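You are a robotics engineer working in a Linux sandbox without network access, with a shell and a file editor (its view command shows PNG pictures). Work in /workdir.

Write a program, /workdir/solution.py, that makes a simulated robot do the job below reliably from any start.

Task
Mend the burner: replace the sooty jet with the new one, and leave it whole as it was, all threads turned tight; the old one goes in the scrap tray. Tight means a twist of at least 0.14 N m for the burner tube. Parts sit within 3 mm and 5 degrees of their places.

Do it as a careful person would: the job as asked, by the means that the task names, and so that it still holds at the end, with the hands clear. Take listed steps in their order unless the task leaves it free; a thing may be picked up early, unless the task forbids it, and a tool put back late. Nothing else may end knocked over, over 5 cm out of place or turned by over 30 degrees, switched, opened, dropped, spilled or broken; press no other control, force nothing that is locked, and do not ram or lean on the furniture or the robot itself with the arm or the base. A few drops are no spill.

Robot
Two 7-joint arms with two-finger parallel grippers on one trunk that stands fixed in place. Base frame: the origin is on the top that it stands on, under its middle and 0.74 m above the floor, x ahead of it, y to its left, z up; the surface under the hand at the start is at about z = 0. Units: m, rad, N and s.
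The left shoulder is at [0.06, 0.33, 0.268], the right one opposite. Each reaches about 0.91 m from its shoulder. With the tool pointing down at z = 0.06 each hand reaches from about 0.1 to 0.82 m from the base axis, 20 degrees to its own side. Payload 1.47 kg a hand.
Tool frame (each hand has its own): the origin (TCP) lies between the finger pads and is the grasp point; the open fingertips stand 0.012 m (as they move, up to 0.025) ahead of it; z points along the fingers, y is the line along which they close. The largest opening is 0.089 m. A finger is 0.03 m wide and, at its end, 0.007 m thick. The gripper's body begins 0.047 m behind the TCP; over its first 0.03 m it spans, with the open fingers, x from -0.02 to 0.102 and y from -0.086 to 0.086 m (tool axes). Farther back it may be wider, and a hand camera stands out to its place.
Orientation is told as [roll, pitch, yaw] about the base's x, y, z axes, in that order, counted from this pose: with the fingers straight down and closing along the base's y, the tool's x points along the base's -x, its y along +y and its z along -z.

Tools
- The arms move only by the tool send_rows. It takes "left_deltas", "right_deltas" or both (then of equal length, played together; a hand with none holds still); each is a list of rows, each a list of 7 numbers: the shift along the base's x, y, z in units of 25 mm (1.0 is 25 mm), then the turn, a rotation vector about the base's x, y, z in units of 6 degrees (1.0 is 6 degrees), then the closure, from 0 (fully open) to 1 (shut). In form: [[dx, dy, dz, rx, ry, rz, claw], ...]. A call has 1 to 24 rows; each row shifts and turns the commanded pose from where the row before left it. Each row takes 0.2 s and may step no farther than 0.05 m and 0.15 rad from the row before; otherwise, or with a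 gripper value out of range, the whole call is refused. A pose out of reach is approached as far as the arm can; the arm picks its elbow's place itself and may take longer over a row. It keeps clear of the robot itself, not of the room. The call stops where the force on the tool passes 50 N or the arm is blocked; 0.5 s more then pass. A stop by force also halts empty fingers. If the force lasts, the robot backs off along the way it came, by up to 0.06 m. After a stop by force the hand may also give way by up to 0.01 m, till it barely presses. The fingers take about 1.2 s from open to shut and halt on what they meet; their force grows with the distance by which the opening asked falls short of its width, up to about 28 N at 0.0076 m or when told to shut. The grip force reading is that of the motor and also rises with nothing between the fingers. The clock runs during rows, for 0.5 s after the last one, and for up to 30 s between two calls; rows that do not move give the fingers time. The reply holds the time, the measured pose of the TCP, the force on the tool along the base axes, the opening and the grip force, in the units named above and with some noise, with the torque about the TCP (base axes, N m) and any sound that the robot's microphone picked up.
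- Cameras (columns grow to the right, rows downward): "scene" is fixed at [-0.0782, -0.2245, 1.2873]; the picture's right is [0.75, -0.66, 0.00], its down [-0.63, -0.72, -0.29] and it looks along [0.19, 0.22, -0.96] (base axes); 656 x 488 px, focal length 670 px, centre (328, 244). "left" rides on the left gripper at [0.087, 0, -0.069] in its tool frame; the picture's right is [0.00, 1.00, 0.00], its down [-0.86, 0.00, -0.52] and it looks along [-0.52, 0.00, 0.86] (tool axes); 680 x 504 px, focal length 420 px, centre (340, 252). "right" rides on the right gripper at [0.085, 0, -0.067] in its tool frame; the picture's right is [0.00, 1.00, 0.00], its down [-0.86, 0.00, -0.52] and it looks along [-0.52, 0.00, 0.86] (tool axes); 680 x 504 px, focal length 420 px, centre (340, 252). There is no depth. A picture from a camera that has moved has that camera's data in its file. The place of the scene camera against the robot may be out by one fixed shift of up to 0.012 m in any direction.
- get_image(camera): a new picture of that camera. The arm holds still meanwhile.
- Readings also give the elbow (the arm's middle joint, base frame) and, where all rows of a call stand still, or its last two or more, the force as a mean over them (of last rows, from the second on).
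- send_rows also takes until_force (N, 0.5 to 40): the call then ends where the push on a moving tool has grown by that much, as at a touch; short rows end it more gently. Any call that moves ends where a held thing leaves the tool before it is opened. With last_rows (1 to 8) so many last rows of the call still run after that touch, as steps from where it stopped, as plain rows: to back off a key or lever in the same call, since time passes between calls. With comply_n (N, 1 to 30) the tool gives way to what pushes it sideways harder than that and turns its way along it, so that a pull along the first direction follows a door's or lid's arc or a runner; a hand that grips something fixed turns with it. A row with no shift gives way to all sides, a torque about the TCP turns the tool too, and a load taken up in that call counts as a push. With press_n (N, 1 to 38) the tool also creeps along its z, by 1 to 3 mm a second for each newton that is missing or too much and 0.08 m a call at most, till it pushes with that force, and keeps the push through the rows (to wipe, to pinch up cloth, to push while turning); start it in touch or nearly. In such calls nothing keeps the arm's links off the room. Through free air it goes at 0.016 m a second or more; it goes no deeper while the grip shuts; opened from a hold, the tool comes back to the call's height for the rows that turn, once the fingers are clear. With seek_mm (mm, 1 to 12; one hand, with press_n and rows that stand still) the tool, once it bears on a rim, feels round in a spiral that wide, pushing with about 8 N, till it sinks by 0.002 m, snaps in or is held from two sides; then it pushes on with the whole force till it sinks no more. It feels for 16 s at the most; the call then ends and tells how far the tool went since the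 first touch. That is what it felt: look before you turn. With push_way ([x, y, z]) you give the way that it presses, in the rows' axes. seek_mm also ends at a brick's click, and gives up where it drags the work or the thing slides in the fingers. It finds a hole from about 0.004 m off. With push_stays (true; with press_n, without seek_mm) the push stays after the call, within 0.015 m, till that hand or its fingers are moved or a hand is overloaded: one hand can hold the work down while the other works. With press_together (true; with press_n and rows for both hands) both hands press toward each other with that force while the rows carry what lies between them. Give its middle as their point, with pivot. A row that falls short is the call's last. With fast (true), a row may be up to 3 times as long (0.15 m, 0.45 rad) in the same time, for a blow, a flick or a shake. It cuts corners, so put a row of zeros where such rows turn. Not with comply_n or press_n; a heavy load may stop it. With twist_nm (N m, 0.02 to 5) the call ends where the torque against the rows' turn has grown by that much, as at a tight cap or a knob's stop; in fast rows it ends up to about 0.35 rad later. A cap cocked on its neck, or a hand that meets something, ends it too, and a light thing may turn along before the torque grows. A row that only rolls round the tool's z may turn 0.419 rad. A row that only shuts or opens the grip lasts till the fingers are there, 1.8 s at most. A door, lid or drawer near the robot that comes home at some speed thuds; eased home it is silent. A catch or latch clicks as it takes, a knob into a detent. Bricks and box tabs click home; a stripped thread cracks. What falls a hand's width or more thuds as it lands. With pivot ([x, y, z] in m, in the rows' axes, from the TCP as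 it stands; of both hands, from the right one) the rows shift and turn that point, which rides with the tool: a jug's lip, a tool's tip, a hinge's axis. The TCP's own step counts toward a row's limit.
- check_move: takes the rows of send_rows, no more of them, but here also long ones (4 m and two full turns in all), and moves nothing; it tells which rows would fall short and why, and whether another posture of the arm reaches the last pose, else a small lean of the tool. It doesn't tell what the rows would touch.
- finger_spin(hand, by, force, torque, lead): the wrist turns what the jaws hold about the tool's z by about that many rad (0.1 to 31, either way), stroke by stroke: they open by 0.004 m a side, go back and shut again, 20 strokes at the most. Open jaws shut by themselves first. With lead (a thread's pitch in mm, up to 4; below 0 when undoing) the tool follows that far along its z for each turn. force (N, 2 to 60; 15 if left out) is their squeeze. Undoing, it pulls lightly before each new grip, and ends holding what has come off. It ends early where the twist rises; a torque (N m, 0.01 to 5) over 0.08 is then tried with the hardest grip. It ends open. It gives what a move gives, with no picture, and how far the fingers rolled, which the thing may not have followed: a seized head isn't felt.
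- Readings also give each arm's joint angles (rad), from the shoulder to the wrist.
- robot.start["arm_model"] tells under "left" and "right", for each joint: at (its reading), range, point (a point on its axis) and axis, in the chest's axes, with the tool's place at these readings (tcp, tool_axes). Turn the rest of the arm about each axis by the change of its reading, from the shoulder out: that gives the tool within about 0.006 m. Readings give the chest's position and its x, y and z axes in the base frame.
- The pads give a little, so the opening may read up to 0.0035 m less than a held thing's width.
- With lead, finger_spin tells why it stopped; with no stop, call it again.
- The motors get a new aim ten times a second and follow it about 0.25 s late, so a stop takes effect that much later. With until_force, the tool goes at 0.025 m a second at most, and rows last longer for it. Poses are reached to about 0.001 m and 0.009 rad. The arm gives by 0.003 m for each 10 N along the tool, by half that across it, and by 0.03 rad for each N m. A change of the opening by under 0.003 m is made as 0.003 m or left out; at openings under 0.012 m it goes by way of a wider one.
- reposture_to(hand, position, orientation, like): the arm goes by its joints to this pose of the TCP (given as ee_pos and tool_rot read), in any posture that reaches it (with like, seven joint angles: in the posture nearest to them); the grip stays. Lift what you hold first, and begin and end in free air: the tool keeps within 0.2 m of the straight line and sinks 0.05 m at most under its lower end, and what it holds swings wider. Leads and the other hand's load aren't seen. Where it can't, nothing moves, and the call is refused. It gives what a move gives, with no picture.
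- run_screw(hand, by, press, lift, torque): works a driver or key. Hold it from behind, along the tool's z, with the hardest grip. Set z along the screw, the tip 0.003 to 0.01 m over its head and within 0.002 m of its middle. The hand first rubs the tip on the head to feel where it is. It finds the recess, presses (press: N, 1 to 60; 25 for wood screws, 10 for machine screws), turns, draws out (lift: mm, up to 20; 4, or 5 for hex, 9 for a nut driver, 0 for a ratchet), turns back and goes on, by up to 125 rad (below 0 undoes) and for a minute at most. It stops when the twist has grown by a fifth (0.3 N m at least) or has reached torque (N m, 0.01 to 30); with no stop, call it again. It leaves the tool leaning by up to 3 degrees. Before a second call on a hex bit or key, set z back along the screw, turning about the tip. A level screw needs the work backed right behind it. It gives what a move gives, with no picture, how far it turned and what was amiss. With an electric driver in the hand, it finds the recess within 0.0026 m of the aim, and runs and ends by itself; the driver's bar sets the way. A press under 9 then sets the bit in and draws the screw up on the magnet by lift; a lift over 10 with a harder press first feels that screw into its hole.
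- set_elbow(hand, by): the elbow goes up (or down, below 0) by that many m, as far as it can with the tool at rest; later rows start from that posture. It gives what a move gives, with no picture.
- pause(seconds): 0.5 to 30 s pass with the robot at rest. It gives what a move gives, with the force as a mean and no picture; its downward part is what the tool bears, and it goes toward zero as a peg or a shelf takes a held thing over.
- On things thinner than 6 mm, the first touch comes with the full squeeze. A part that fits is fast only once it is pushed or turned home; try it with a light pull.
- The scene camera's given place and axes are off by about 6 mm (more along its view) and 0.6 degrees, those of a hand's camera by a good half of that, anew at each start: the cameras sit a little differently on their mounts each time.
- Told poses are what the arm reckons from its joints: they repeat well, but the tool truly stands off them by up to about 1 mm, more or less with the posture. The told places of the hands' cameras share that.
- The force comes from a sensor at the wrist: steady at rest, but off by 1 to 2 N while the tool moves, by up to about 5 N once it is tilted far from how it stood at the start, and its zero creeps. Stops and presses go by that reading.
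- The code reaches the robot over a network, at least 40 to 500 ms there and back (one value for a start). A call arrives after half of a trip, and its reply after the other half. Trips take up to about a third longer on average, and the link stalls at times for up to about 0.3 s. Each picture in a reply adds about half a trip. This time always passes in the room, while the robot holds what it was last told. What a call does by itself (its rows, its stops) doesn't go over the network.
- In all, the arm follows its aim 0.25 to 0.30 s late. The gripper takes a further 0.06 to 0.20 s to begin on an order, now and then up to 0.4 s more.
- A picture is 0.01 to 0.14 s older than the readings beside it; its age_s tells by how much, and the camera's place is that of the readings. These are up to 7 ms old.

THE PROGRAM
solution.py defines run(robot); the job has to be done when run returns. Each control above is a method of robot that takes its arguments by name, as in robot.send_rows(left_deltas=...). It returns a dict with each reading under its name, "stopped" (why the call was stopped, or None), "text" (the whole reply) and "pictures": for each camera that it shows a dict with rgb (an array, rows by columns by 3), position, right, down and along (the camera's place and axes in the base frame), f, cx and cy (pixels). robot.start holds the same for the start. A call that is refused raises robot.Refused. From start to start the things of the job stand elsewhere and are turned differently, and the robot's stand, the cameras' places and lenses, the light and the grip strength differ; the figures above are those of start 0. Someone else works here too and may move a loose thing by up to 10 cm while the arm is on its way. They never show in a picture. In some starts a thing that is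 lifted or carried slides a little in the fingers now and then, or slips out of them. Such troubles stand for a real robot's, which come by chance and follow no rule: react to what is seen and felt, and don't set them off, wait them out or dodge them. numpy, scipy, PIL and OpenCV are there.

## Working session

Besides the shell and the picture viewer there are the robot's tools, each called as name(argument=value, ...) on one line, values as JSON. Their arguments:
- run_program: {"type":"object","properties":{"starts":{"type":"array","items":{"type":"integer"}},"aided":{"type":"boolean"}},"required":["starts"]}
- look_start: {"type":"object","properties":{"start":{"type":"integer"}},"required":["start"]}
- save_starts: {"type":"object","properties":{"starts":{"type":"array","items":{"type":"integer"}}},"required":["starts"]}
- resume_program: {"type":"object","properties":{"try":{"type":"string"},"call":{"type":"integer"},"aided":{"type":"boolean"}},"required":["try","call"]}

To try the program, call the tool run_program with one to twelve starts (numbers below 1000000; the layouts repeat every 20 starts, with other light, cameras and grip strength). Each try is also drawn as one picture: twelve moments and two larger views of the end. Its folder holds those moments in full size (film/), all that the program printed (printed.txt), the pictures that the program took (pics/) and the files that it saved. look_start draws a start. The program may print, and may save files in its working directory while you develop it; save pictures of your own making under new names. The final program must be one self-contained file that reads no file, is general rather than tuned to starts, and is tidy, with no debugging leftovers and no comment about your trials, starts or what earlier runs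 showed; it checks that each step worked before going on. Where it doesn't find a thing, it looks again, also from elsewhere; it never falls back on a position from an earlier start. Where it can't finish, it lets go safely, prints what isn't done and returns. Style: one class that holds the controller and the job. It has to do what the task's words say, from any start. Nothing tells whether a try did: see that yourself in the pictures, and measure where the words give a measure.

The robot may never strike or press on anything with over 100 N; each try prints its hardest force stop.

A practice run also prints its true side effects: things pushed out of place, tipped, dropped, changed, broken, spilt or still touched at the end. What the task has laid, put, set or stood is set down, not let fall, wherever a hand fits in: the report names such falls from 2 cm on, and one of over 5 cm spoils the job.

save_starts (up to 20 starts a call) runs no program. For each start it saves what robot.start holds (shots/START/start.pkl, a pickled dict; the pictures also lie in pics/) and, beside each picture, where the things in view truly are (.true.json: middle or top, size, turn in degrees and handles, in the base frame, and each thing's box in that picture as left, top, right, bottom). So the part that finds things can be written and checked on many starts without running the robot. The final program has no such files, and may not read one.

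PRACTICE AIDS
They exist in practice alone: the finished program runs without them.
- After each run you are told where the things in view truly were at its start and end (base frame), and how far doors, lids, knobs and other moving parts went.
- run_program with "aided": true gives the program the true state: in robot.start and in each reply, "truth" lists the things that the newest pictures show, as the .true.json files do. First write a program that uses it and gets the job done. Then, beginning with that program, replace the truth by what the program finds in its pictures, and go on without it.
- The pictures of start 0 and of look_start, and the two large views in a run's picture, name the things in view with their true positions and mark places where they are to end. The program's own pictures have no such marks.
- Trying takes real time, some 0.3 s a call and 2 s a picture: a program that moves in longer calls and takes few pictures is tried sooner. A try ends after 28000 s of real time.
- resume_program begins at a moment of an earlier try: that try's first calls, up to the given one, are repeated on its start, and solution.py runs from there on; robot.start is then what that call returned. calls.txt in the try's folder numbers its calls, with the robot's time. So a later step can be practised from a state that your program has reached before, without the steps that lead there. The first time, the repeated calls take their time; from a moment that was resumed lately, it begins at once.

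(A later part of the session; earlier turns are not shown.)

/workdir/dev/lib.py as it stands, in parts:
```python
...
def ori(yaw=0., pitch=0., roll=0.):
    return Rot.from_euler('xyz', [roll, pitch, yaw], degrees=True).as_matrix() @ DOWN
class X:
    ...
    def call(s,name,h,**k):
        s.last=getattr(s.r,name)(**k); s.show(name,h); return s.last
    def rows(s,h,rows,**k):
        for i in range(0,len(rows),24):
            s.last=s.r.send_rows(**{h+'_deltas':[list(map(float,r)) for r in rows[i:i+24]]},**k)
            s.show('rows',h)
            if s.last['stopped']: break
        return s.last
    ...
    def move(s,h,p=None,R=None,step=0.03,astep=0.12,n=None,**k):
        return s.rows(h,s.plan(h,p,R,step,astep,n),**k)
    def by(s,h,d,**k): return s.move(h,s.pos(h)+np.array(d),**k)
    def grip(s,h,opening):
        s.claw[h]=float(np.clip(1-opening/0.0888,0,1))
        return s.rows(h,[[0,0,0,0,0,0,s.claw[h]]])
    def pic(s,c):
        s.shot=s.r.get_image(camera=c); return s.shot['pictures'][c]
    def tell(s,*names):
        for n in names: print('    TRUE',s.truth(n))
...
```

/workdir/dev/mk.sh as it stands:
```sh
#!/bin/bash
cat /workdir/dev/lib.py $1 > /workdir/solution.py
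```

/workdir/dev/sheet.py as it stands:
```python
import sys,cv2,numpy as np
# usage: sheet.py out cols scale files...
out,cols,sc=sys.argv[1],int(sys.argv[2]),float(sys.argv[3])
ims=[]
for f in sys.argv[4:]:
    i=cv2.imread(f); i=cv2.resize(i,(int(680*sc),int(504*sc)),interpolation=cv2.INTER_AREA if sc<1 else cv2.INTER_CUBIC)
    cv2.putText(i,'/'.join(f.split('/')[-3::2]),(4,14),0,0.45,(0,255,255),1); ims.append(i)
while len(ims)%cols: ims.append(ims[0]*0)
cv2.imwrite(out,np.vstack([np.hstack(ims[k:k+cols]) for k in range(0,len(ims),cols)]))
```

View /workdir/dev/a.png

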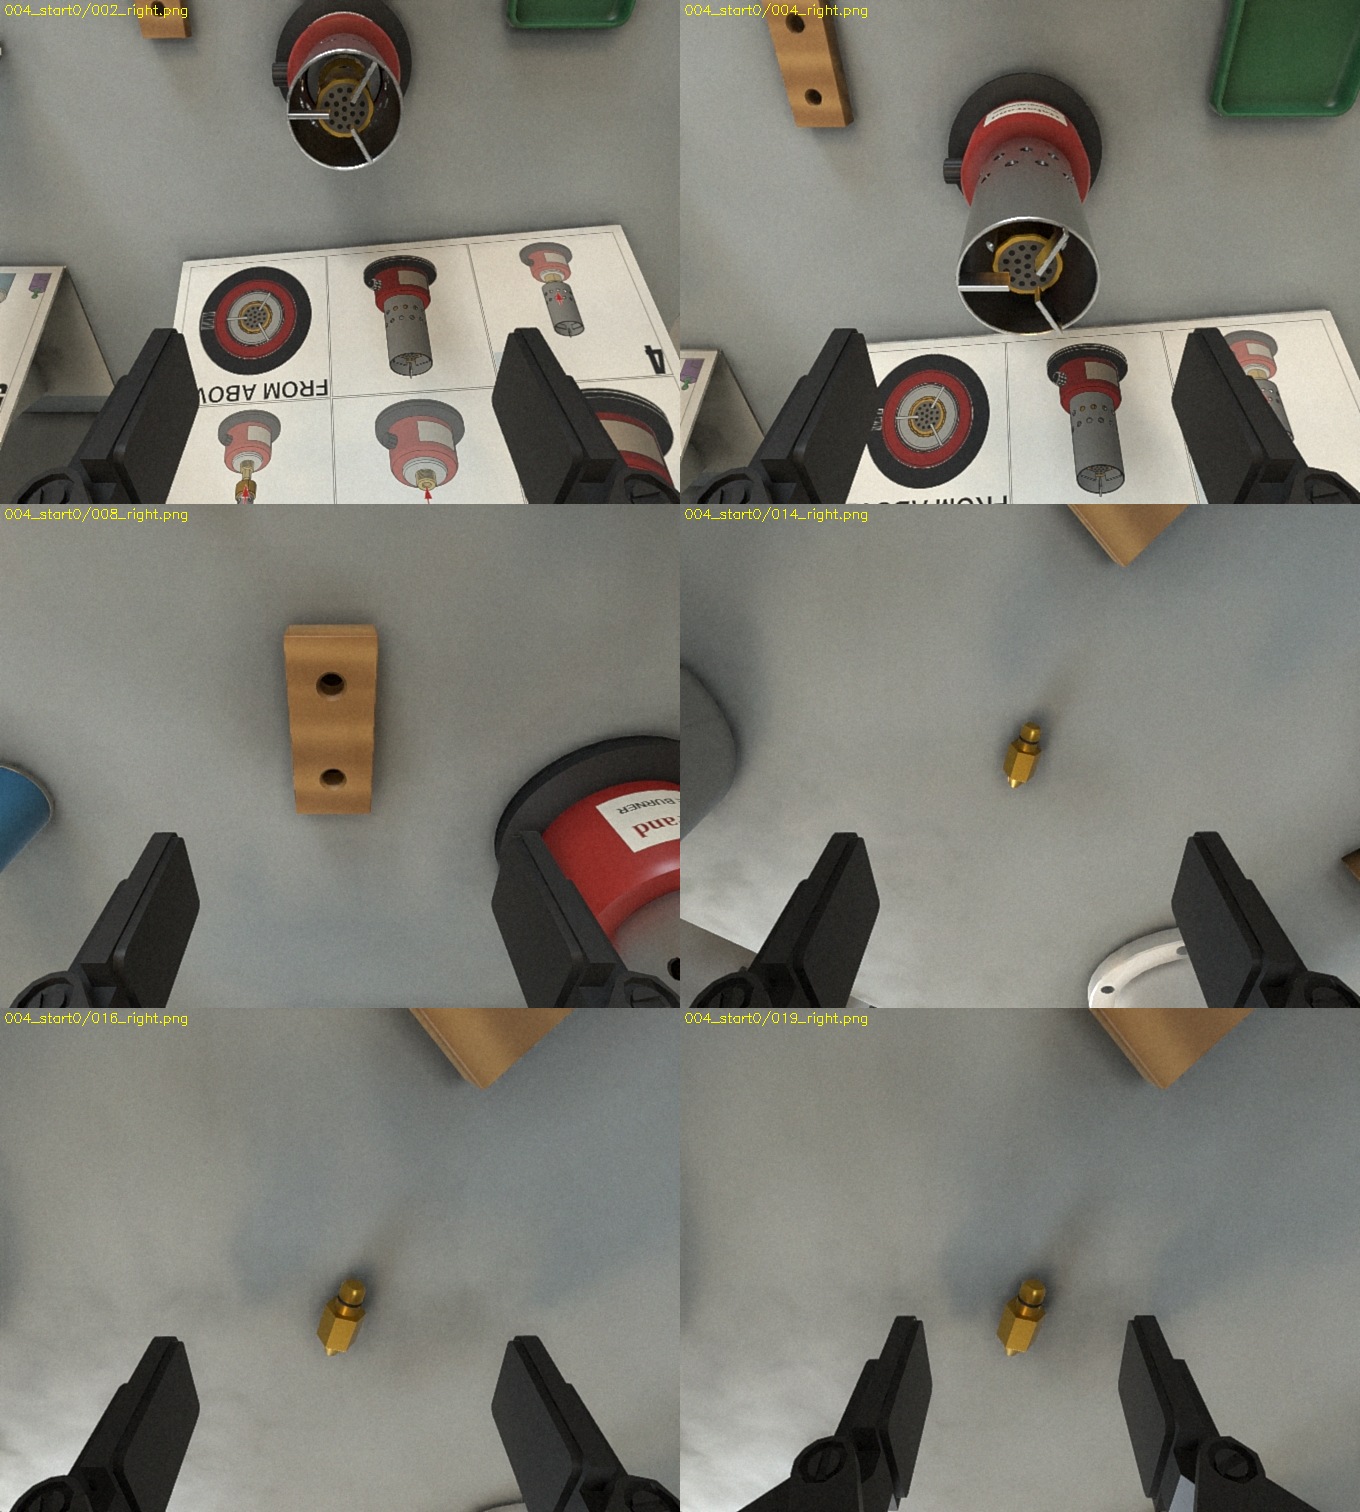

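View /workdir/runs/004_start0/film.png

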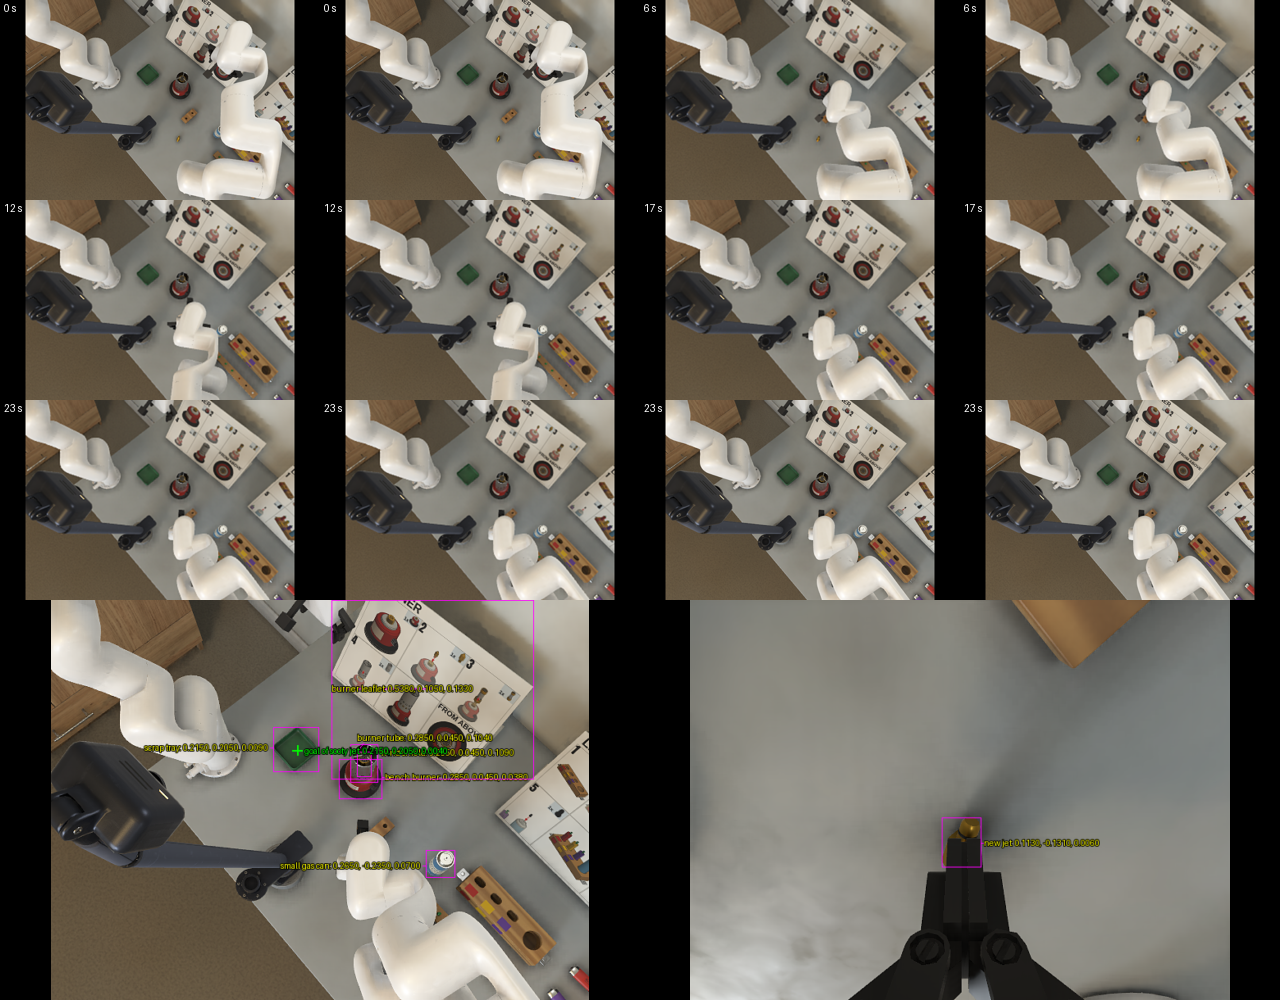

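```bash
cd /workdir; cat > dev/e2.py <<'E'
def run(robot):
    x=X(robot)
    h='right'
    B=np.array([0.285,0.045,0.])
    Z=np.array([0,0,1.])
    R=ori(yaw=-60)
    x.move(h,B+0.24*Z,R)
    x.move(h,B+0.135*Z,R)
    x.grip(h,0.0)
    x.move(h,B+0.16*Z,R,step=0.005)
    x.move(h,B+0.25*Z,R,step=0.02)
    x.call('pause',h,seconds=1)
    x.pic(h); x.tell('wind shield','bench burner')
    P=np.array([0.37,-0.10,0])
    x.move(h,P+0.25*Z,R)
    x.move(h,P+0.085*Z,R)
    x.move(h,P+0.07*Z,R,step=0.003,until_force=4)
    x.grip(h,0.0888)
    x.move(h,P+0.22*Z,R)
    x.tell('wind shield')
    x.move(h,B+0.22*Z,R)
    x.pic(h)
    x.move(h,B+0.19*Z+[-0.04,0.06,0],R)
    x.pic(h)
    x.move(h,B+0.19*Z,R)
    x.grip(h,0.05)
    x.move(h,B+0.14*Z,R)
    x.pic(h)
    x.grip(h,0.0)
    x.pic(h)
    x.call('finger_spin',h,hand=h,by=-3.0,force=30,torque=1.0,lead=-1.5)
    x.pic(h); x.tell('burner tube','bench burner')
E
dev/mk.sh dev/e2.py
```

```text
(no output)
```

run_program(starts=[0], aided=true)

```text
start 0: the program ran to its end; ended at 49 s after 24 calls; force stops 0; side effects: none; picture: runs/005_start0/film.png
truly, at the start (base frame, m): wind shield middle [0.285, 0.045, 0.109], turned -90.0 degrees; new jet middle [0.113, -0.131, 0.006], turned -45.0 degrees; burner tube middle [0.285, 0.045, 0.104], turned -90.0 degrees; scrap tray top [0.215, 0.205, 0.004], turned -90.0 degrees; bench burner middle [0.285, 0.045, 0.038], turned -90.0 degrees; burner leaflet middle [0.538, 0.105, 0.133], turned -84.0 degrees; small gas can middle [0.265, -0.235, 0.07], turned -90.0 degrees; scrap tray middle [0.215, 0.205, 0.009], turned -90.0 degrees
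truly, at the end (base frame, m): wind shield middle [0.369, -0.1, 0.051], turned -90.0 degrees; new jet middle [0.113, -0.131, 0.006], turned -45.0 degrees; burner tube middle [0.285, 0.045, 0.105], turned 82.0 degrees; sooty jet middle [0.285, 0.045, 0.081], turned -90.0 degrees; scrap tray top [0.215, 0.205, 0.004], turned -90.0 degrees; bench burner middle [0.285, 0.045, 0.038], turned -90.0 degrees; scrap tray middle [0.215, 0.205, 0.009], turned -90.0 degrees; burner leaflet middle [0.538, 0.105, 0.133], turned -84.0 degrees; small gas can middle [0.265, -0.235, 0.07], turned -90.0 degrees
pose now lies on the row's line, as far along as the tool got q=[0.515, -0.005, 0.122, 2.539, 0.003, 0.609, -1.463]
      stopped in row 5 (right hand): the force on the tool changed by as much as was asked; the commanded pose now lies on the row's line, as far along as the tool got
[rows] t=18.3 right p=[0.37, -0.1006, 0.0774] r=[  0.    0.1 -59.9] F=[-0.5, 0.1, -0.1] T=[-0.01, -0.07, -0.01] op=0.0888 gf=0.1 stop=None q=[0.515, -0.005, 0.122, 2.539, 0.003, 0.607, -1.463]
[rows] t=20.0 right p=[0.3703, -0.1006, 0.2206] r=[  0.   -0.1 -60.3] F=[0.0, 0.3, 0.2] T=[-0.05, -0.01, -0.01] op=0.0888 gf=0.0 stop=None q=[0.513, -0.271, 0.115, 2.342, 0.033, 1.07, -1.48]
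    TRUE {'name': 'wind shield', 'centre': [0.369, -0.1, 0.051], 'size': [0.055, 0.055, 0.102], 'yaw': -90.0, 'tilt': 0, 'foot_top_z': [0.0, 0.102]}
[rows] t=21.8 right p=[0.2842, 0.0457, 0.2197] r=[ -0.3  -0.1 -60. ] F=[-0.3, 0.0, -0.2] T=[0.02, -0.05, 0.0] op=0.0888 gf=0.1 stop=None q=[0.663, -0.098, 0.358, 2.166, 0.04, 1.072, -1.093]
[rows] t=23.2 right p=[0.2458, 0.1062, 0.1894] r=[  0.    0.  -60.1] F=[-0.3, 0.0, 0.0] T=[0.01, -0.04, 0.0] op=0.0888 gf=0.1 stop=None q=[0.733, 0.059, 0.443, 2.093, -0.03, 0.995, -0.902]
[rows] t=24.6 right p=[0.2853, 0.0437, 0.1904] r=[  0.2   0.3 -59.6] F=[-0.1, 0.1, -0.2] T=[-0.02, -0.02, -0.01] op=0.0888 gf=0.2 stop=None q=[0.653, -0.075, 0.368, 2.236, 0.037, 0.972, -1.101]
[rows] t=26.1 right p=[0.2848, 0.0438, 0.1905] r=[  0.2   0.3 -59.6] F=[0.1, 0.2, -0.3] T=[-0.03, 0.0, 0.0] op=0.0499 gf=0.0 stop=None q=[0.653, -0.077, 0.368, 2.234, 0.035, 0.972, -1.1]
[rows] t=27.1 right p=[0.2855, 0.0452, 0.14] r=[ -0.1   0.1 -60.2] F=[-0.3, 0.0, -0.1] T=[0.0, -0.05, -0.02] op=0.0499 gf=0.1 stop=None q=[0.653, 0.014, 0.377, 2.297, -0.003, 0.833, -1.059]
[rows] t=28.7 right p=[0.2853, 0.0449, 0.1398] r=[  0.1  -0.2 -60.1] F=[1.1, -0.2, 0.3] T=[-0.03, -0.08, 0.05] op=0.0283 gf=27.9 stop=None q=[0.654, 0.012, 0.377, 2.299, -0.01, 0.831, -1.054]
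[finger_spin] t=48.5 right p=[0.2848, 0.0459, 0.1404] r=[ 0.4 -0.2 -8.3] F=[-0.1, 0.2, -0.2] T=[-0.02, -0.03, -0.01] op=0.0424 gf=0.0 stop=None q=[0.616, 0.009, 0.417, 2.304, -0.005, 0.822, -1.962]
      fingers rolled: -3.002 | strokes: 3
    TRUE {'name': 'burner tube', 'centre': [0.285, 0.045, 0.105], 'size': [0.032, 0.032, 0.08], 'yaw': 82.0, 'tilt': 0, 'foot_top_z': [0.065, 0.145]}
    TRUE {'name': 'bench burner', 'centre': [0.285, 0.045, 0.038], 'size': [0.104, 0.104, 0.076], 'yaw': -90.0, 'tilt': 0, 'foot_top_z': [0.0, 0.076]}
```

```bash
cd /workdir; cut -c1-220 runs/005_start0/printed.txt | head -14; cat runs/005_start0/calls.txt; python3 dev/sheet.py dev/a.png 2 1 $(ls runs/005_start0/pics/*right.png | sed -n 2,7p)
```

```text
[rows] t=2.5 right p=[0.2846, 0.0455, 0.2393] r=[  0.2  -0.1 -60.1] F=[-0.3, -0.3, 0.0] T=[0.04, -0.05, 0.0] op=0.0888 gf=0.0 stop=None q=[0.681, -0.122, 0.339, 2.135, 0.04, 1.121, -1.093]
[rows] t=3.9 right p=[0.2854, 0.0447, 0.1351] r=[ -0.2   0.2 -60.1] F=[-0.2, -0.3, -0.3] T=[0.05, -0.03, -0.01] op=0.0888 gf=0.0 stop=None q=[0.677, 0.023, 0.351, 2.304, -0.003, 0.819, -1.063]
[rows] t=6.5 right p=[0.2858, 0.0448, 0.1352] r=[ -0.2   0.3 -60.1] F=[-0.2, 0.2, 0.2] T=[-0.05, -0.04, -0.01] op=0.0548 gf=27.5 stop=None q=[0.675, 0.023, 0.351, 2.302, -0.003, 0.82, -1.065]
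[rows] t=8.1 right p=[0.2845, 0.0451, 0.1603] r=[  0.1  -0.2 -60. ] F=[-0.3, 0.1, -1.1] T=[-0.02, -0.04, 0.0] op=0.0548 gf=27.5 stop=None q=[0.677, -0.023, 0.354, 2.272, 0.005, 0.892, -1.066]
[rows] t=9.8 right p=[0.2853, 0.044, 0.2503] r=[  0.   -0.2 -60. ] F=[-0.1, -0.1, -1.0] T=[0.01, -0.01, -0.01] op=0.0548 gf=27.8 stop=None q=[0.67, -0.129, 0.344, 2.11, 0.045, 1.154, -1.101]
[pause] t=11.4 right p=[0.2849, 0.0447, 0.2498] r=[  0.1  -0.2 -60. ] F=[-0.3, 0.1, -1.0] T=[-0.02, -0.04, -0.01] op=0.0548 gf=27.0 stop=None q=[0.67, -0.129, 0.346, 2.11, 0.044, 1.154, -1.1]
    TRUE {'name': 'wind shield', 'centre': [0.285, 0.045, 0.224], 'size': [0.055, 0.055, 0.102], 'yaw': -90.0, 'tilt': 1, 'foot_top_z': [0.172, 0.275]}
    TRUE {'name': 'bench burner', 'centre': [0.285, 0.045, 0.038], 'size': [0.104, 0.104, 0.076], 'yaw': -90.0, 'tilt': 0, 'foot_top_z': [0.0, 0.076]}
[rows] t=13.4 right p=[0.3703, -0.1002, 0.2495] r=[  0.    0.1 -59.9] F=[-0.2, 0.2, -1.0] T=[-0.03, -0.04, 0.0] op=0.0548 gf=27.3 stop=None q=[0.522, -0.295, 0.103, 2.279, 0.035, 1.157, -1.489]
[rows] t=15.2 right p=[0.3695, -0.099, 0.0858] r=[  0.    0.  -59.9] F=[-0.1, 0.1, -1.0] T=[-0.02, -0.01, 0.0] op=0.0548 gf=27.6 stop=None q=[0.518, -0.026, 0.122, 2.532, 0.007, 0.635, -1.461]
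[rows] t=16.9 right p=[0.37, -0.1006, 0.0774] r=[  0.    0.1 -59.9] F=[-0.4, 0.2, 0.3] T=[0.01, -0.07, -0.01] op=0.0548 gf=27.7 stop=stopped in row 5 (right hand): the force on the tool changed by as much as was asked; t
      stopped in row 5 (right hand): the force on the tool changed by as much as was asked; the commanded pose now lies on the row's line, as far along as the tool got
[rows] t=18.3 right p=[0.37, -0.1006, 0.0774] r=[  0.    0.1 -59.9] F=[-0.5, 0.1, -0.1] T=[-0.01, -0.07, -0.01] op=0.0888 gf=0.1 stop=None q=[0.515, -0.005, 0.122, 2.539, 0.003, 0.607, -1.463]
[rows] t=20.0 right p=[0.3703, -0.1006, 0.2206] r=[  0.   -0.1 -60.3] F=[0.0, 0.3, 0.2] T=[-0.05, -0.01, -0.01] op=0.0888 gf=0.0 stop=None q=[0.513, -0.271, 0.115, 2.342, 0.033, 1.07, -1.48]
1 2.5 s send_rows
2 3.9 s send_rows
3 6.5 s send_rows
4 8.1 s send_rows
5 9.8 s send_rows
6 11.4 s pause
7 11.5 s get_image
8 13.4 s send_rows
9 15.2 s send_rows
10 16.9 s send_rows
11 18.3 s send_rows
12 20.0 s send_rows
13 21.8 s send_rows
14 21.9 s get_image
15 23.2 s send_rows
16 23.3 s get_image
17 24.6 s send_rows
18 26.1 s send_rows
19 27.1 s send_rows
20 27.2 s get_image
21 28.7 s send_rows
22 28.8 s get_image
23 48.5 s finger_spin
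24 48.6 s get_image
```

View /workdir/dev/a.png

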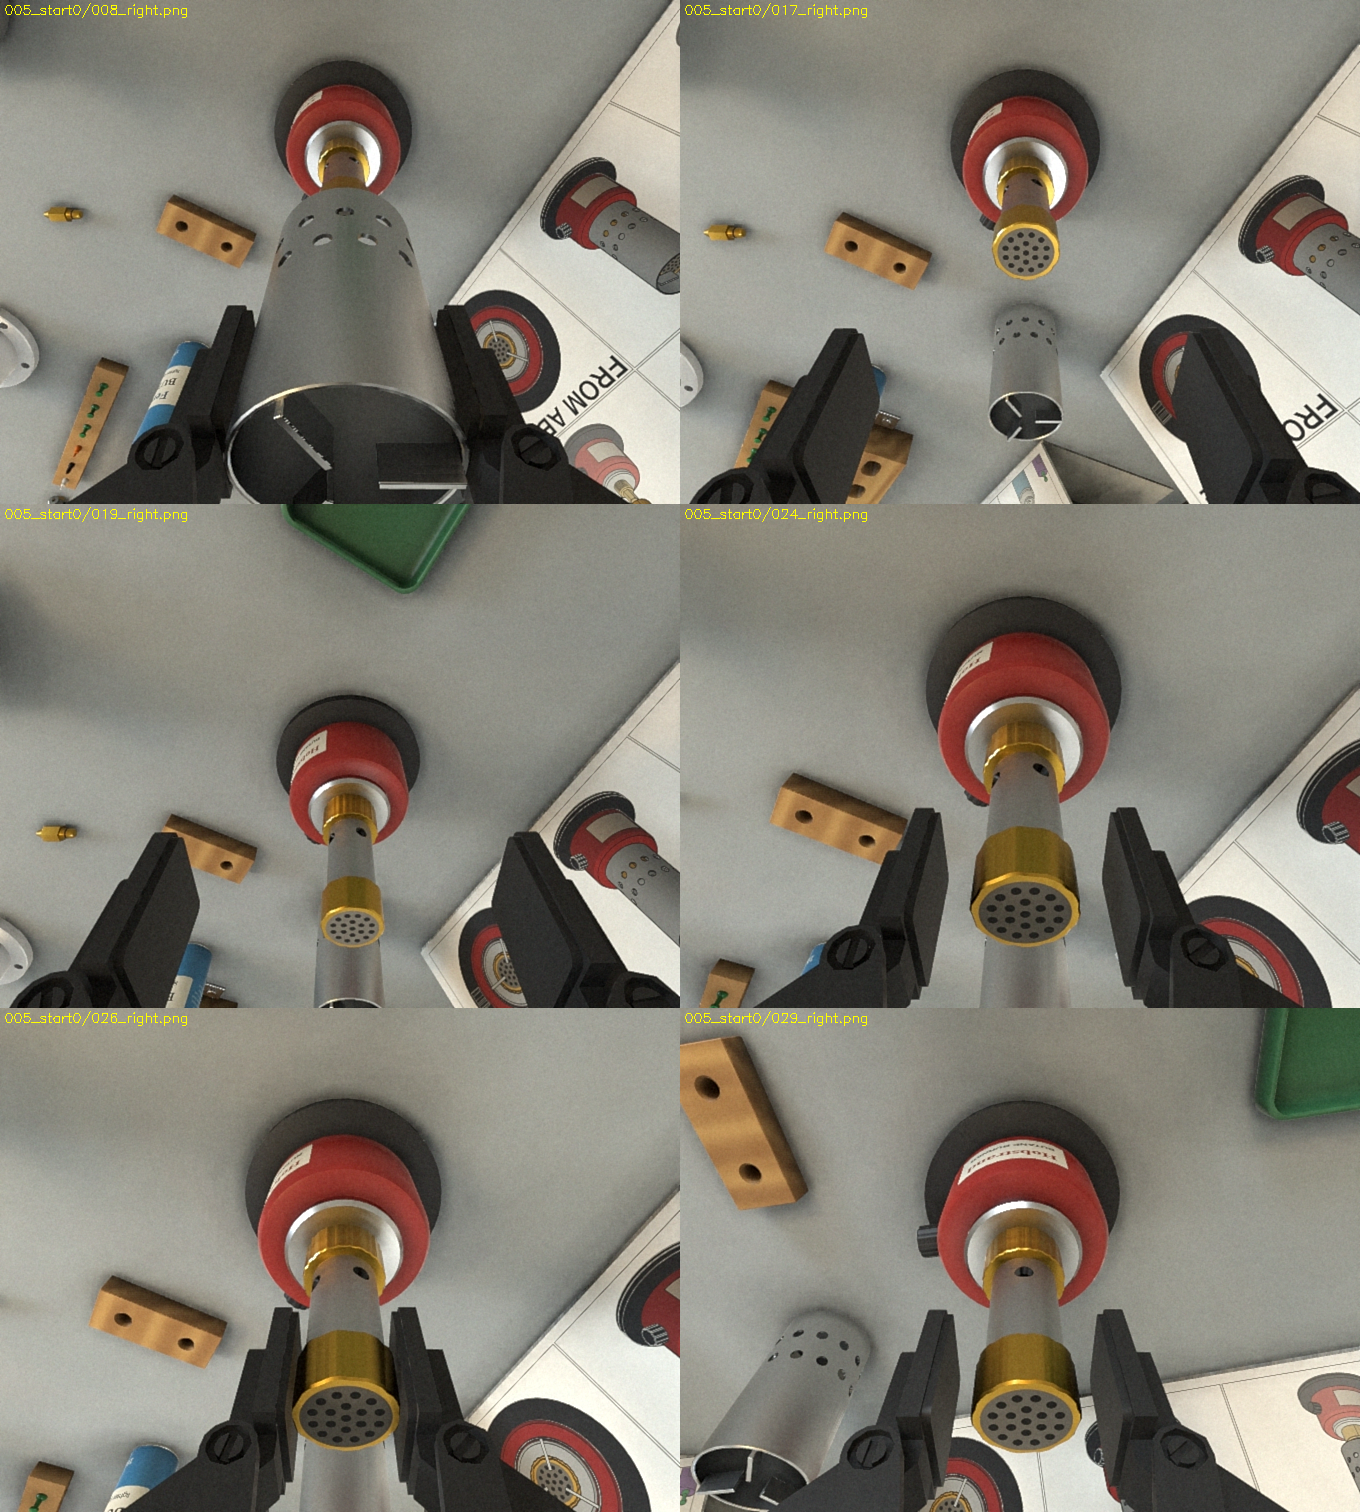

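```bash
cd /workdir; cat > dev/e3.py <<'E'
def run(robot):
    x=X(robot)
    x.last=robot.pause(seconds=0.5)
    h='right'
    B=np.array([0.285,0.045,0.])
    Z=np.array([0,0,1.])
    x.claw[h]=0.5
    for i in range(8):
        r=x.call('finger_spin',h,hand=h,by=-3.14,force=30,torque=1.0,lead=-1.5)
        x.pic(h); x.last['truth']=x.shot['truth']; x.tell('burner tube','bench burner')
        if r['right_grip_force']>5: break
    x.claw[h]=1
    x.by(h,[0,0,0.02],step=0.003,until_force=8)
    x.pic(h)
    x.by(h,[0,0,0.03],step=0.005,until_force=8)
    x.pic(h); x.last['truth']=x.shot['truth']; x.tell('burner tube','sooty jet')
E
dev/mk.sh dev/e3.py
```

```text
(no output)
```

resume_program(try="runs/005_start0", call=23, aided=true)

```text
start 0: the program ran to its end; ended at 193 s after 19 calls; force stops 0; side effects: bn tube is still touched; picture: runs/006_start0/film.png
truly, at the start (base frame, m): wind shield middle [0.285, 0.045, 0.109], turned -90.0 degrees; new jet middle [0.113, -0.131, 0.006], turned -45.0 degrees; burner tube middle [0.285, 0.045, 0.104], turned -90.0 degrees; scrap tray top [0.215, 0.205, 0.004], turned -90.0 degrees; bench burner middle [0.285, 0.045, 0.038], turned -90.0 degrees; burner leaflet middle [0.538, 0.105, 0.133], turned -84.0 degrees; small gas can middle [0.265, -0.235, 0.07], turned -90.0 degrees; scrap tray middle [0.215, 0.205, 0.009], turned -90.0 degrees
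truly, at the end (base frame, m): wind shield middle [0.369, -0.1, 0.051], turned -90.0 degrees; new jet middle [0.113, -0.131, 0.006], turned -45.0 degrees; burner tube middle [0.286, 0.042, 0.164], turned -113.0 degrees; sooty jet middle [0.287, 0.042, 0.081], turned 75.0 degrees; scrap tray top [0.215, 0.205, 0.004], turned -90.0 degrees; bench burner middle [0.287, 0.042, 0.038], turned 75.0 degrees; scrap tray middle [0.215, 0.205, 0.009], turned -90.0 degrees; burner leaflet middle [0.538, 0.105, 0.133], turned -84.0 degrees
, 'centre': [0.285, 0.044, 0.038], 'size': [0.104, 0.104, 0.076], 'yaw': -89.0, 'tilt': 0, 'foot_top_z': [0.0, 0.076]}
[finger_spin] t=150.3 right p=[0.2855, 0.0453, 0.1437] r=[ 0.5 -0.1 -8.6] F=[0.2, -0.1, 0.0] T=[0.01, 0.01, 0.0] op=0.0424 gf=0.0 stop=None q=[0.534, 0.002, 0.496, 2.3, 0.0, 0.831, -1.963]
      fingers rolled: -3.142 | strokes: 2
    TRUE {'name': 'burner tube', 'centre': [0.285, 0.044, 0.109], 'size': [0.032, 0.032, 0.08], 'yaw': -99.0, 'tilt': 0, 'foot_top_z': [0.069, 0.149]}
    TRUE {'name': 'bench burner', 'centre': [0.285, 0.044, 0.038], 'size': [0.104, 0.104, 0.076], 'yaw': -88.0, 'tilt': 0, 'foot_top_z': [0.0, 0.076]}
[finger_spin] t=170.7 right p=[0.2851, 0.0443, 0.1438] r=[ 0.4 -0.2 -8.5] F=[-0.2, 0.1, 0.1] T=[-0.01, -0.05, 0.0] op=0.0424 gf=0.0 stop=None q=[0.532, -0.002, 0.497, 2.304, 0.0, 0.831, -1.963]
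      fingers rolled: -3.142 | strokes: 2
    TRUE {'name': 'burner tube', 'centre': [0.285, 0.044, 0.109], 'size': [0.032, 0.032, 0.08], 'yaw': 81.0, 'tilt': 0, 'foot_top_z': [0.069, 0.149]}
    TRUE {'name': 'bench burner', 'centre': [0.285, 0.044, 0.038], 'size': [0.104, 0.104, 0.076], 'yaw': -88.0, 'tilt': 0, 'foot_top_z': [0.0, 0.076]}
[finger_spin] t=188.9 right p=[0.285, 0.0428, 0.148] r=[ 0.4 -0.1 -8.2] F=[0.0, 0.1, -0.8] T=[-0.02, -0.01, 0.01] op=0.0288 gf=28.0 stop=it has come off its thread and is still held q=[0.532, -0.014, 0.494, 2.302, 0.01, 0.845, -1.979]
      fingers rolled: -3.142 | strokes: 2 | stopped: it has come off its thread and is still held
    TRUE {'name': 'burner tube', 'centre': [0.286, 0.042, 0.114], 'size': [0.032, 0.032, 0.08], 'yaw': -113.0, 'tilt': 0, 'foot_top_z': [0.073, 0.154]}
    TRUE {'name': 'bench burner', 'centre': [0.287, 0.042, 0.038], 'size': [0.104, 0.104, 0.076], 'yaw': 75.0, 'tilt': 0, 'foot_top_z': [0.0, 0.076]}
[rows] t=191.1 right p=[0.2853, 0.0426, 0.169] r=[ 0.5 -0.1 -8.2] F=[-0.1, 0.2, -1.0] T=[-0.02, -0.02, 0.0] op=0.0288 gf=27.8 stop=None q=[0.532, -0.052, 0.49, 2.274, 0.033, 0.906, -1.997]
[rows] t=193.1 right p=[0.2849, 0.0427, 0.1989] r=[ 0.4 -0.1 -8.2] F=[0.1, 0.0, -1.1] T=[0.0, 0.01, 0.0] op=0.0288 gf=27.3 stop=None q=[0.532, -0.096, 0.483, 2.225, 0.056, 0.995, -2.014]
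    TRUE {'name': 'burner tube', 'centre': [0.286, 0.042, 0.164], 'size': [0.032, 0.032, 0.08], 'yaw': -113.0, 'tilt': 0, 'foot_top_z': [0.124, 0.204]}
    TRUE {'name': 'sooty jet', 'centre': [0.287, 0.042, 0.081], 'size': [0.012, 0.014, 0.03], 'yaw': 75.0, 'tilt': 0, 'foot_top_z': [0.066, 0.096]}
```

```bash
cd /workdir; cut -c1-200 runs/006_start0/printed.txt; python3 dev/sheet.py dev/a.png 3 0.66 $(ls runs/006_start0/pics/*right.png | tail -9)
```

```text
[finger_spin] t=69.4 right p=[0.2844, 0.0453, 0.1416] r=[ 0.4  0.2 -8.3] F=[-0.2, 0.3, 0.0] T=[-0.05, -0.04, 0.0] op=0.0424 gf=0.1 stop=None q=[0.59, 0.007, 0.44, 2.3, 0.005, 0.829, -1.97]
      fingers rolled: -3.142 | strokes: 2
    TRUE {'name': 'burner tube', 'centre': [0.285, 0.045, 0.106], 'size': [0.032, 0.032, 0.08], 'yaw': -98.0, 'tilt': 0, 'foot_top_z': [0.066, 0.146]}
    TRUE {'name': 'bench burner', 'centre': [0.285, 0.045, 0.038], 'size': [0.104, 0.104, 0.076], 'yaw': -90.0, 'tilt': 0, 'foot_top_z': [0.0, 0.076]}
[finger_spin] t=89.4 right p=[0.2847, 0.0455, 0.142] r=[-0.2  0.6 -8.1] F=[0.1, 0.4, -0.1] T=[-0.07, 0.01, 0.0] op=0.0424 gf=0.1 stop=None q=[0.569, 0.016, 0.459, 2.286, 0.002, 0.848, -1.972]
      fingers rolled: -3.142 | strokes: 2
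    TRUE {'name': 'burner tube', 'centre': [0.285, 0.045, 0.107], 'size': [0.032, 0.032, 0.08], 'yaw': 82.0, 'tilt': 0, 'foot_top_z': [0.067, 0.147]}
    TRUE {'name': 'bench burner', 'centre': [0.285, 0.045, 0.038], 'size': [0.104, 0.104, 0.076], 'yaw': -90.0, 'tilt': 0, 'foot_top_z': [0.0, 0.076]}
[finger_spin] t=109.8 right p=[0.2842, 0.045, 0.1425] r=[-0.4  0.3 -8.3] F=[-0.1, 0.3, -0.1] T=[-0.04, -0.02, 0.0] op=0.0424 gf=0.0 stop=None q=[0.555, 0.014, 0.476, 2.288, -0.007, 0.85, -1.96]
      fingers rolled: -3.142 | strokes: 2
    TRUE {'name': 'burner tube', 'centre': [0.284, 0.044, 0.107], 'size': [0.032, 0.032, 0.08], 'yaw': -99.0, 'tilt': 0, 'foot_top_z': [0.067, 0.147]}
    TRUE {'name': 'bench burner', 'centre': [0.284, 0.044, 0.038], 'size': [0.104, 0.104, 0.076], 'yaw': -89.0, 'tilt': 0, 'foot_top_z': [0.0, 0.076]}
[finger_spin] t=129.8 right p=[0.2847, 0.0447, 0.1432] r=[-0.1 -0.4 -8.5] F=[0.2, 0.1, 0.0] T=[-0.02, 0.01, 0.01] op=0.0424 gf=0.3 stop=None q=[0.545, 0.005, 0.489, 2.295, -0.012, 0.84, -1.951]
      fingers rolled: -3.142 | strokes: 2
    TRUE {'name': 'burner tube', 'centre': [0.285, 0.044, 0.108], 'size': [0.032, 0.032, 0.08], 'yaw': 81.0, 'tilt': 0, 'foot_top_z': [0.068, 0.148]}
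    TRUE {'name': 'bench burner', 'centre': [0.285, 0.044, 0.038], 'size': [0.104, 0.104, 0.076], 'yaw': -89.0, 'tilt': 0, 'foot_top_z': [0.0, 0.076]}
[finger_spin] t=150.3 right p=[0.2855, 0.0453, 0.1437] r=[ 0.5 -0.1 -8.6] F=[0.2, -0.1, 0.0] T=[0.01, 0.01, 0.0] op=0.0424 gf=0.0 stop=None q=[0.534, 0.002, 0.496, 2.3, 0.0, 0.831, -1.963]
      fingers rolled: -3.142 | strokes: 2
    TRUE {'name': 'burner tube', 'centre': [0.285, 0.044, 0.109], 'size': [0.032, 0.032, 0.08], 'yaw': -99.0, 'tilt': 0, 'foot_top_z': [0.069, 0.149]}
    TRUE {'name': 'bench burner', 'centre': [0.285, 0.044, 0.038], 'size': [0.104, 0.104, 0.076], 'yaw': -88.0, 'tilt': 0, 'foot_top_z': [0.0, 0.076]}
[finger_spin] t=170.7 right p=[0.2851, 0.0443, 0.1438] r=[ 0.4 -0.2 -8.5] F=[-0.2, 0.1, 0.1] T=[-0.01, -0.05, 0.0] op=0.0424 gf=0.0 stop=None q=[0.532, -0.002, 0.497, 2.304, 0.0, 0.831, -1.963]
      fingers rolled: -3.142 | strokes: 2
    TRUE {'name': 'burner tube', 'centre': [0.285, 0.044, 0.109], 'size': [0.032, 0.032, 0.08], 'yaw': 81.0, 'tilt': 0, 'foot_top_z': [0.069, 0.149]}
    TRUE {'name': 'bench burner', 'centre': [0.285, 0.044, 0.038], 'size': [0.104, 0.104, 0.076], 'yaw': -88.0, 'tilt': 0, 'foot_top_z': [0.0, 0.076]}
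[finger_spin] t=188.9 right p=[0.285, 0.0428, 0.148] r=[ 0.4 -0.1 -8.2] F=[0.0, 0.1, -0.8] T=[-0.02, -0.01, 0.01] op=0.0288 gf=28.0 stop=it has come off its thread and is still held q=[0.532, -0.014, 
      fingers rolled: -3.142 | strokes: 2 | stopped: it has come off its thread and is still held
    TRUE {'name': 'burner tube', 'centre': [0.286, 0.042, 0.114], 'size': [0.032, 0.032, 0.08], 'yaw': -113.0, 'tilt': 0, 'foot_top_z': [0.073, 0.154]}
    TRUE {'name': 'bench burner', 'centre': [0.287, 0.042, 0.038], 'size': [0.104, 0.104, 0.076], 'yaw': 75.0, 'tilt': 0, 'foot_top_z': [0.0, 0.076]}
[rows] t=191.1 right p=[0.2853, 0.0426, 0.169] r=[ 0.5 -0.1 -8.2] F=[-0.1, 0.2, -1.0] T=[-0.02, -0.02, 0.0] op=0.0288 gf=27.8 stop=None q=[0.532, -0.052, 0.49, 2.274, 0.033, 0.906, -1.997]
[rows] t=193.1 right p=[0.2849, 0.0427, 0.1989] r=[ 0.4 -0.1 -8.2] F=[0.1, 0.0, -1.1] T=[0.0, 0.01, 0.0] op=0.0288 gf=27.3 stop=None q=[0.532, -0.096, 0.483, 2.225, 0.056, 0.995, -2.014]
    TRUE {'name': 'burner tube', 'centre': [0.286, 0.042, 0.164], 'size': [0.032, 0.032, 0.08], 'yaw': -113.0, 'tilt': 0, 'foot_top_z': [0.124, 0.204]}
    TRUE {'name': 'sooty jet', 'centre': [0.287, 0.042, 0.081], 'size': [0.012, 0.014, 0.03], 'yaw': 75.0, 'tilt': 0, 'foot_top_z': [0.066, 0.096]}
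```

View /workdir/dev/a.png

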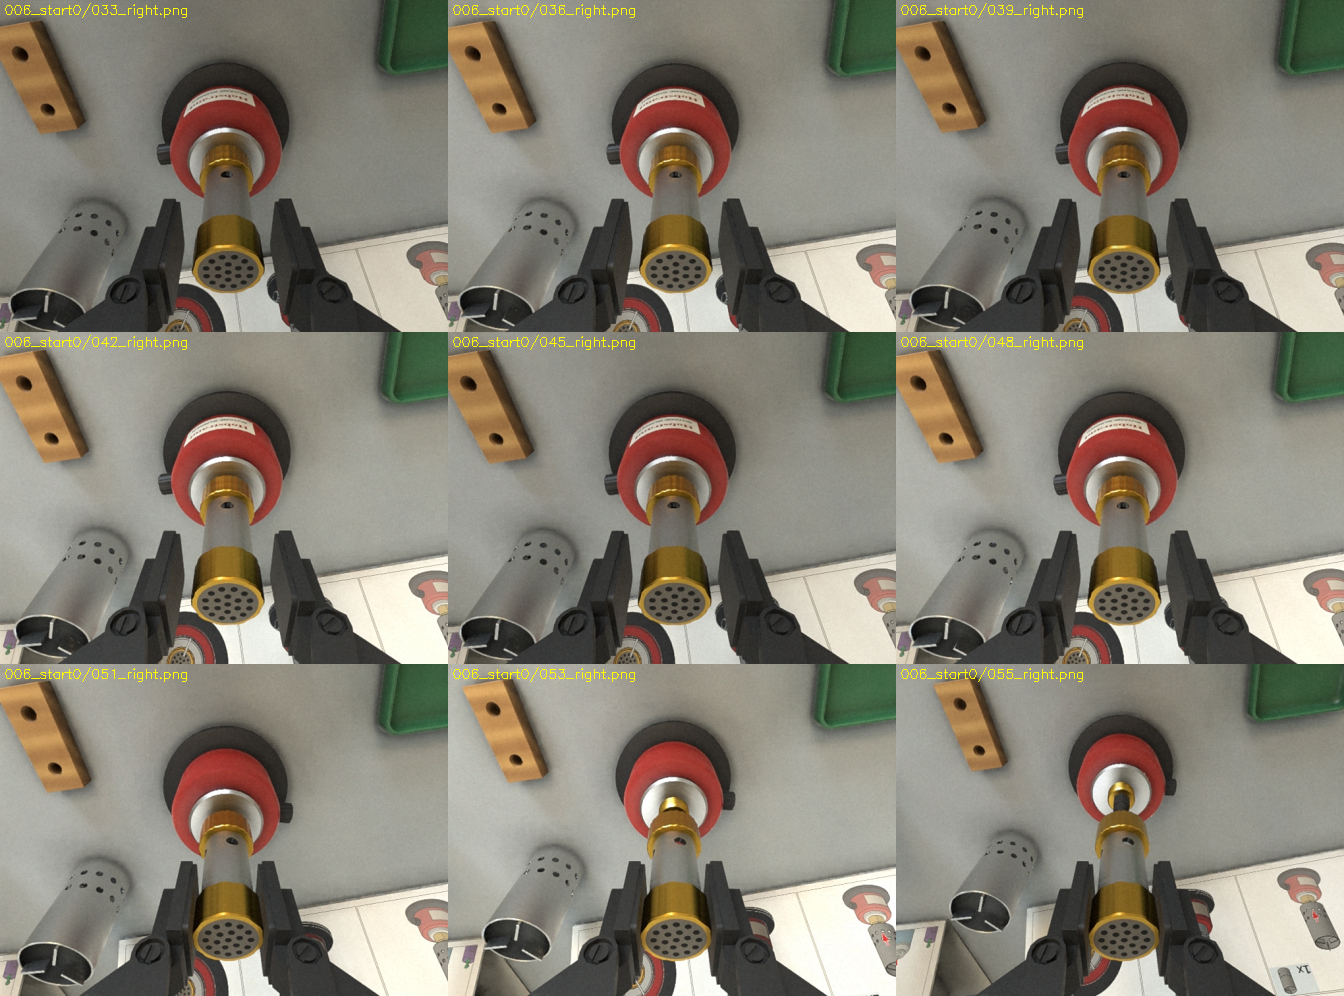

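```bash
cd /workdir; cat > dev/e4.py <<'E'
def run(robot):
    x=X(robot)
    h='right'
    B=np.array([0.285,0.045,0.])
    Z=np.array([0,0,1.])
    def raw(rows,**k): return x.rows(h,rows,**k)
    c=x.claw[h]=1-0.05/0.0888
    print('--- accuracy')
    raw([[0,0,0.8,0,0,0,c]]*2)
    x.call('pause',h,seconds=1)
    for i in range(4): raw([[0.0003/0.025,0,0,0,0,0,c]])
    x.call('pause',h,seconds=1)
    for i in range(2):
        raw([[-1,1,0,0,0,0,c]]*2); raw([[0,0,0,0,0,0,c]]*2)
        raw([[1,-1,0,0,0,0,c]]*2+[[0,0,0,0,0,0,c]]*2); x.call('pause',h,seconds=1)
    x.move(h,B+0.18*Z,ori(yaw=-240))
    x.move(h,B+0.18*Z,ori(yaw=-240))
    print(x.last['text'])
E
dev/mk.sh dev/e4.py
```

```text
(no output)
```

resume_program(try="runs/005_start0", call=19, aided=true)

```text
start 0: the program ran to its end; ended at 53 s after 18 calls; force stops 0; side effects: none; picture: runs/007_start0/film.png
truly, at the start (base frame, m): wind shield middle [0.285, 0.045, 0.109], turned -90.0 degrees; new jet middle [0.113, -0.131, 0.006], turned -45.0 degrees; burner tube middle [0.285, 0.045, 0.104], turned -90.0 degrees; scrap tray top [0.215, 0.205, 0.004], turned -90.0 degrees; bench burner middle [0.285, 0.045, 0.038], turned -90.0 degrees; burner leaflet middle [0.538, 0.105, 0.133], turned -84.0 degrees; small gas can middle [0.265, -0.235, 0.07], turned -90.0 degrees; scrap tray middle [0.215, 0.205, 0.009], turned -90.0 degrees
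truly, at the end (base frame, m): wind shield middle [0.369, -0.1, 0.051], turned -90.0 degrees; new jet middle [0.113, -0.131, 0.006], turned -45.0 degrees; burner tube middle [0.285, 0.045, 0.104], turned -90.0 degrees; scrap tray top [0.215, 0.205, 0.004], turned -90.0 degrees; bench burner middle [0.285, 0.045, 0.038], turned -90.0 degrees; scrap tray middle [0.215, 0.205, 0.009], turned -90.0 degrees; burner leaflet middle [0.538, 0.105, 0.133], turned -84.0 degrees; small gas can middle [0.265, -0.235, 0.07], turned -90.0 degrees
0.045, 0.1798] r=[  0.   -0.2 -60.1] F=[-0.3, 0.2, -0.2] T=[-0.03, -0.05, 0.0] op=0.0499 gf=0.1 stop=None q=[0.644, -0.051, 0.382, 2.239, 0.019, 0.951, -1.079]
[pause] t=40.2 right p=[0.2861, 0.0451, 0.1798] r=[  0.   -0.2 -60.1] F=[-0.4, 0.2, -0.2] T=[-0.04, -0.06, 0.0] op=0.0499 gf=0.0 stop=None q=[0.644, -0.051, 0.382, 2.239, 0.019, 0.951, -1.079]
[rows] t=41.2 right p=[0.236, 0.0955, 0.1796] r=[  0.   -0.3 -60.1] F=[-0.3, 0.1, 0.1] T=[0.0, -0.06, 0.0] op=0.0499 gf=0.1 stop=None q=[0.717, 0.03, 0.466, 2.155, -0.021, 0.963, -0.897]
[rows] t=42.3 right p=[0.2364, 0.0951, 0.1798] r=[  0.   -0.2 -60.1] F=[-0.2, -0.1, -0.2] T=[0.01, -0.05, 0.0] op=0.0499 gf=0.1 stop=None q=[0.717, 0.028, 0.464, 2.157, -0.019, 0.962, -0.901]
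[rows] t=43.7 right p=[0.2866, 0.0453, 0.18] r=[  0.   -0.2 -60.1] F=[-0.3, 0.0, -0.2] T=[0.0, -0.06, -0.01] op=0.0499 gf=0.0 stop=None q=[0.637, -0.051, 0.387, 2.238, 0.019, 0.951, -1.08]
[pause] t=45.3 right p=[0.2864, 0.0453, 0.1799] r=[  0.   -0.2 -60.1] F=[-0.3, 0.2, -0.2] T=[-0.02, -0.06, -0.01] op=0.0499 gf=0.1 stop=None q=[0.637, -0.051, 0.387, 2.238, 0.019, 0.951, -1.079]
[rows] t=50.8 right p=[0.2837, 0.0449, 0.1793] r=[ 0.000e+00 -1.000e-01  1.402e+02] F=[-0.2, 0.1, -0.2] T=[-0.01, -0.03, 0.0] op=0.0499 gf=0.0 stop=None q=[0.552, -0.058, 0.476, 2.246, 0.035, 0.946, 1.702]
[rows] t=52.0 right p=[0.2837, 0.0452, 0.18] r=[ 0.000e+00 -1.000e-01  1.199e+02] F=[-0.2, 0.3, -0.3] T=[-0.04, -0.04, 0.0] op=0.0499 gf=0.0 stop=None q=[0.538, -0.059, 0.489, 2.244, 0.035, 0.948, 2.054]
[rows] t=52.9 right p=[0.2848, 0.0452, 0.18] r=[ -0.2   0.4 120.1] F=[-0.4, 0.0, -0.1] T=[-0.01, -0.07, -0.01] op=0.0499 gf=0.0 stop=None q=[0.538, -0.056, 0.49, 2.243, 0.024, 0.949, 2.059]
time_s: 52.9
left_ee_pos: [0.3676, 0.2813, 0.3155]
left_tool_rot: [0.0, 0.0, 0.002]
left_wrist_force: [-0.1, -0.1, -0.1]
left_ft_torque: [0.02, -0.02, 0.01]
left_opening: 0.0888
left_grip_force: 0.0
left_joint angles: [0.658, -0.627, -0.368, 2.304, -0.215, 1.435, -2.756]
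left_elbow: [-0.0331, 0.426, 0.534]
right_ee_pos: [0.2848, 0.0452, 0.18]
right_tool_rot: [-0.003, 0.007, 2.096]
right_wrist_force: [-0.4, 0.0, -0.1]
right_ft_torque: [-0.01, -0.07, -0.01]
right_opening: 0.0499
right_grip_force: 0.0
right_joint angles: [0.538, -0.056, 0.49, 2.243, 0.024, 0.949, 2.059]
right_elbow: [0.0729, -0.2938, 0.5629]
right joints allow a turn about the tool's z of: [0.873, -5.061]
chest position: [-0.0001, -0.0001, 0.268]
chest axes: [[1.0, 0.0, 0.0], [0.0, 1.0, 0.0], [0.0, 0.0, 1.0]]
```

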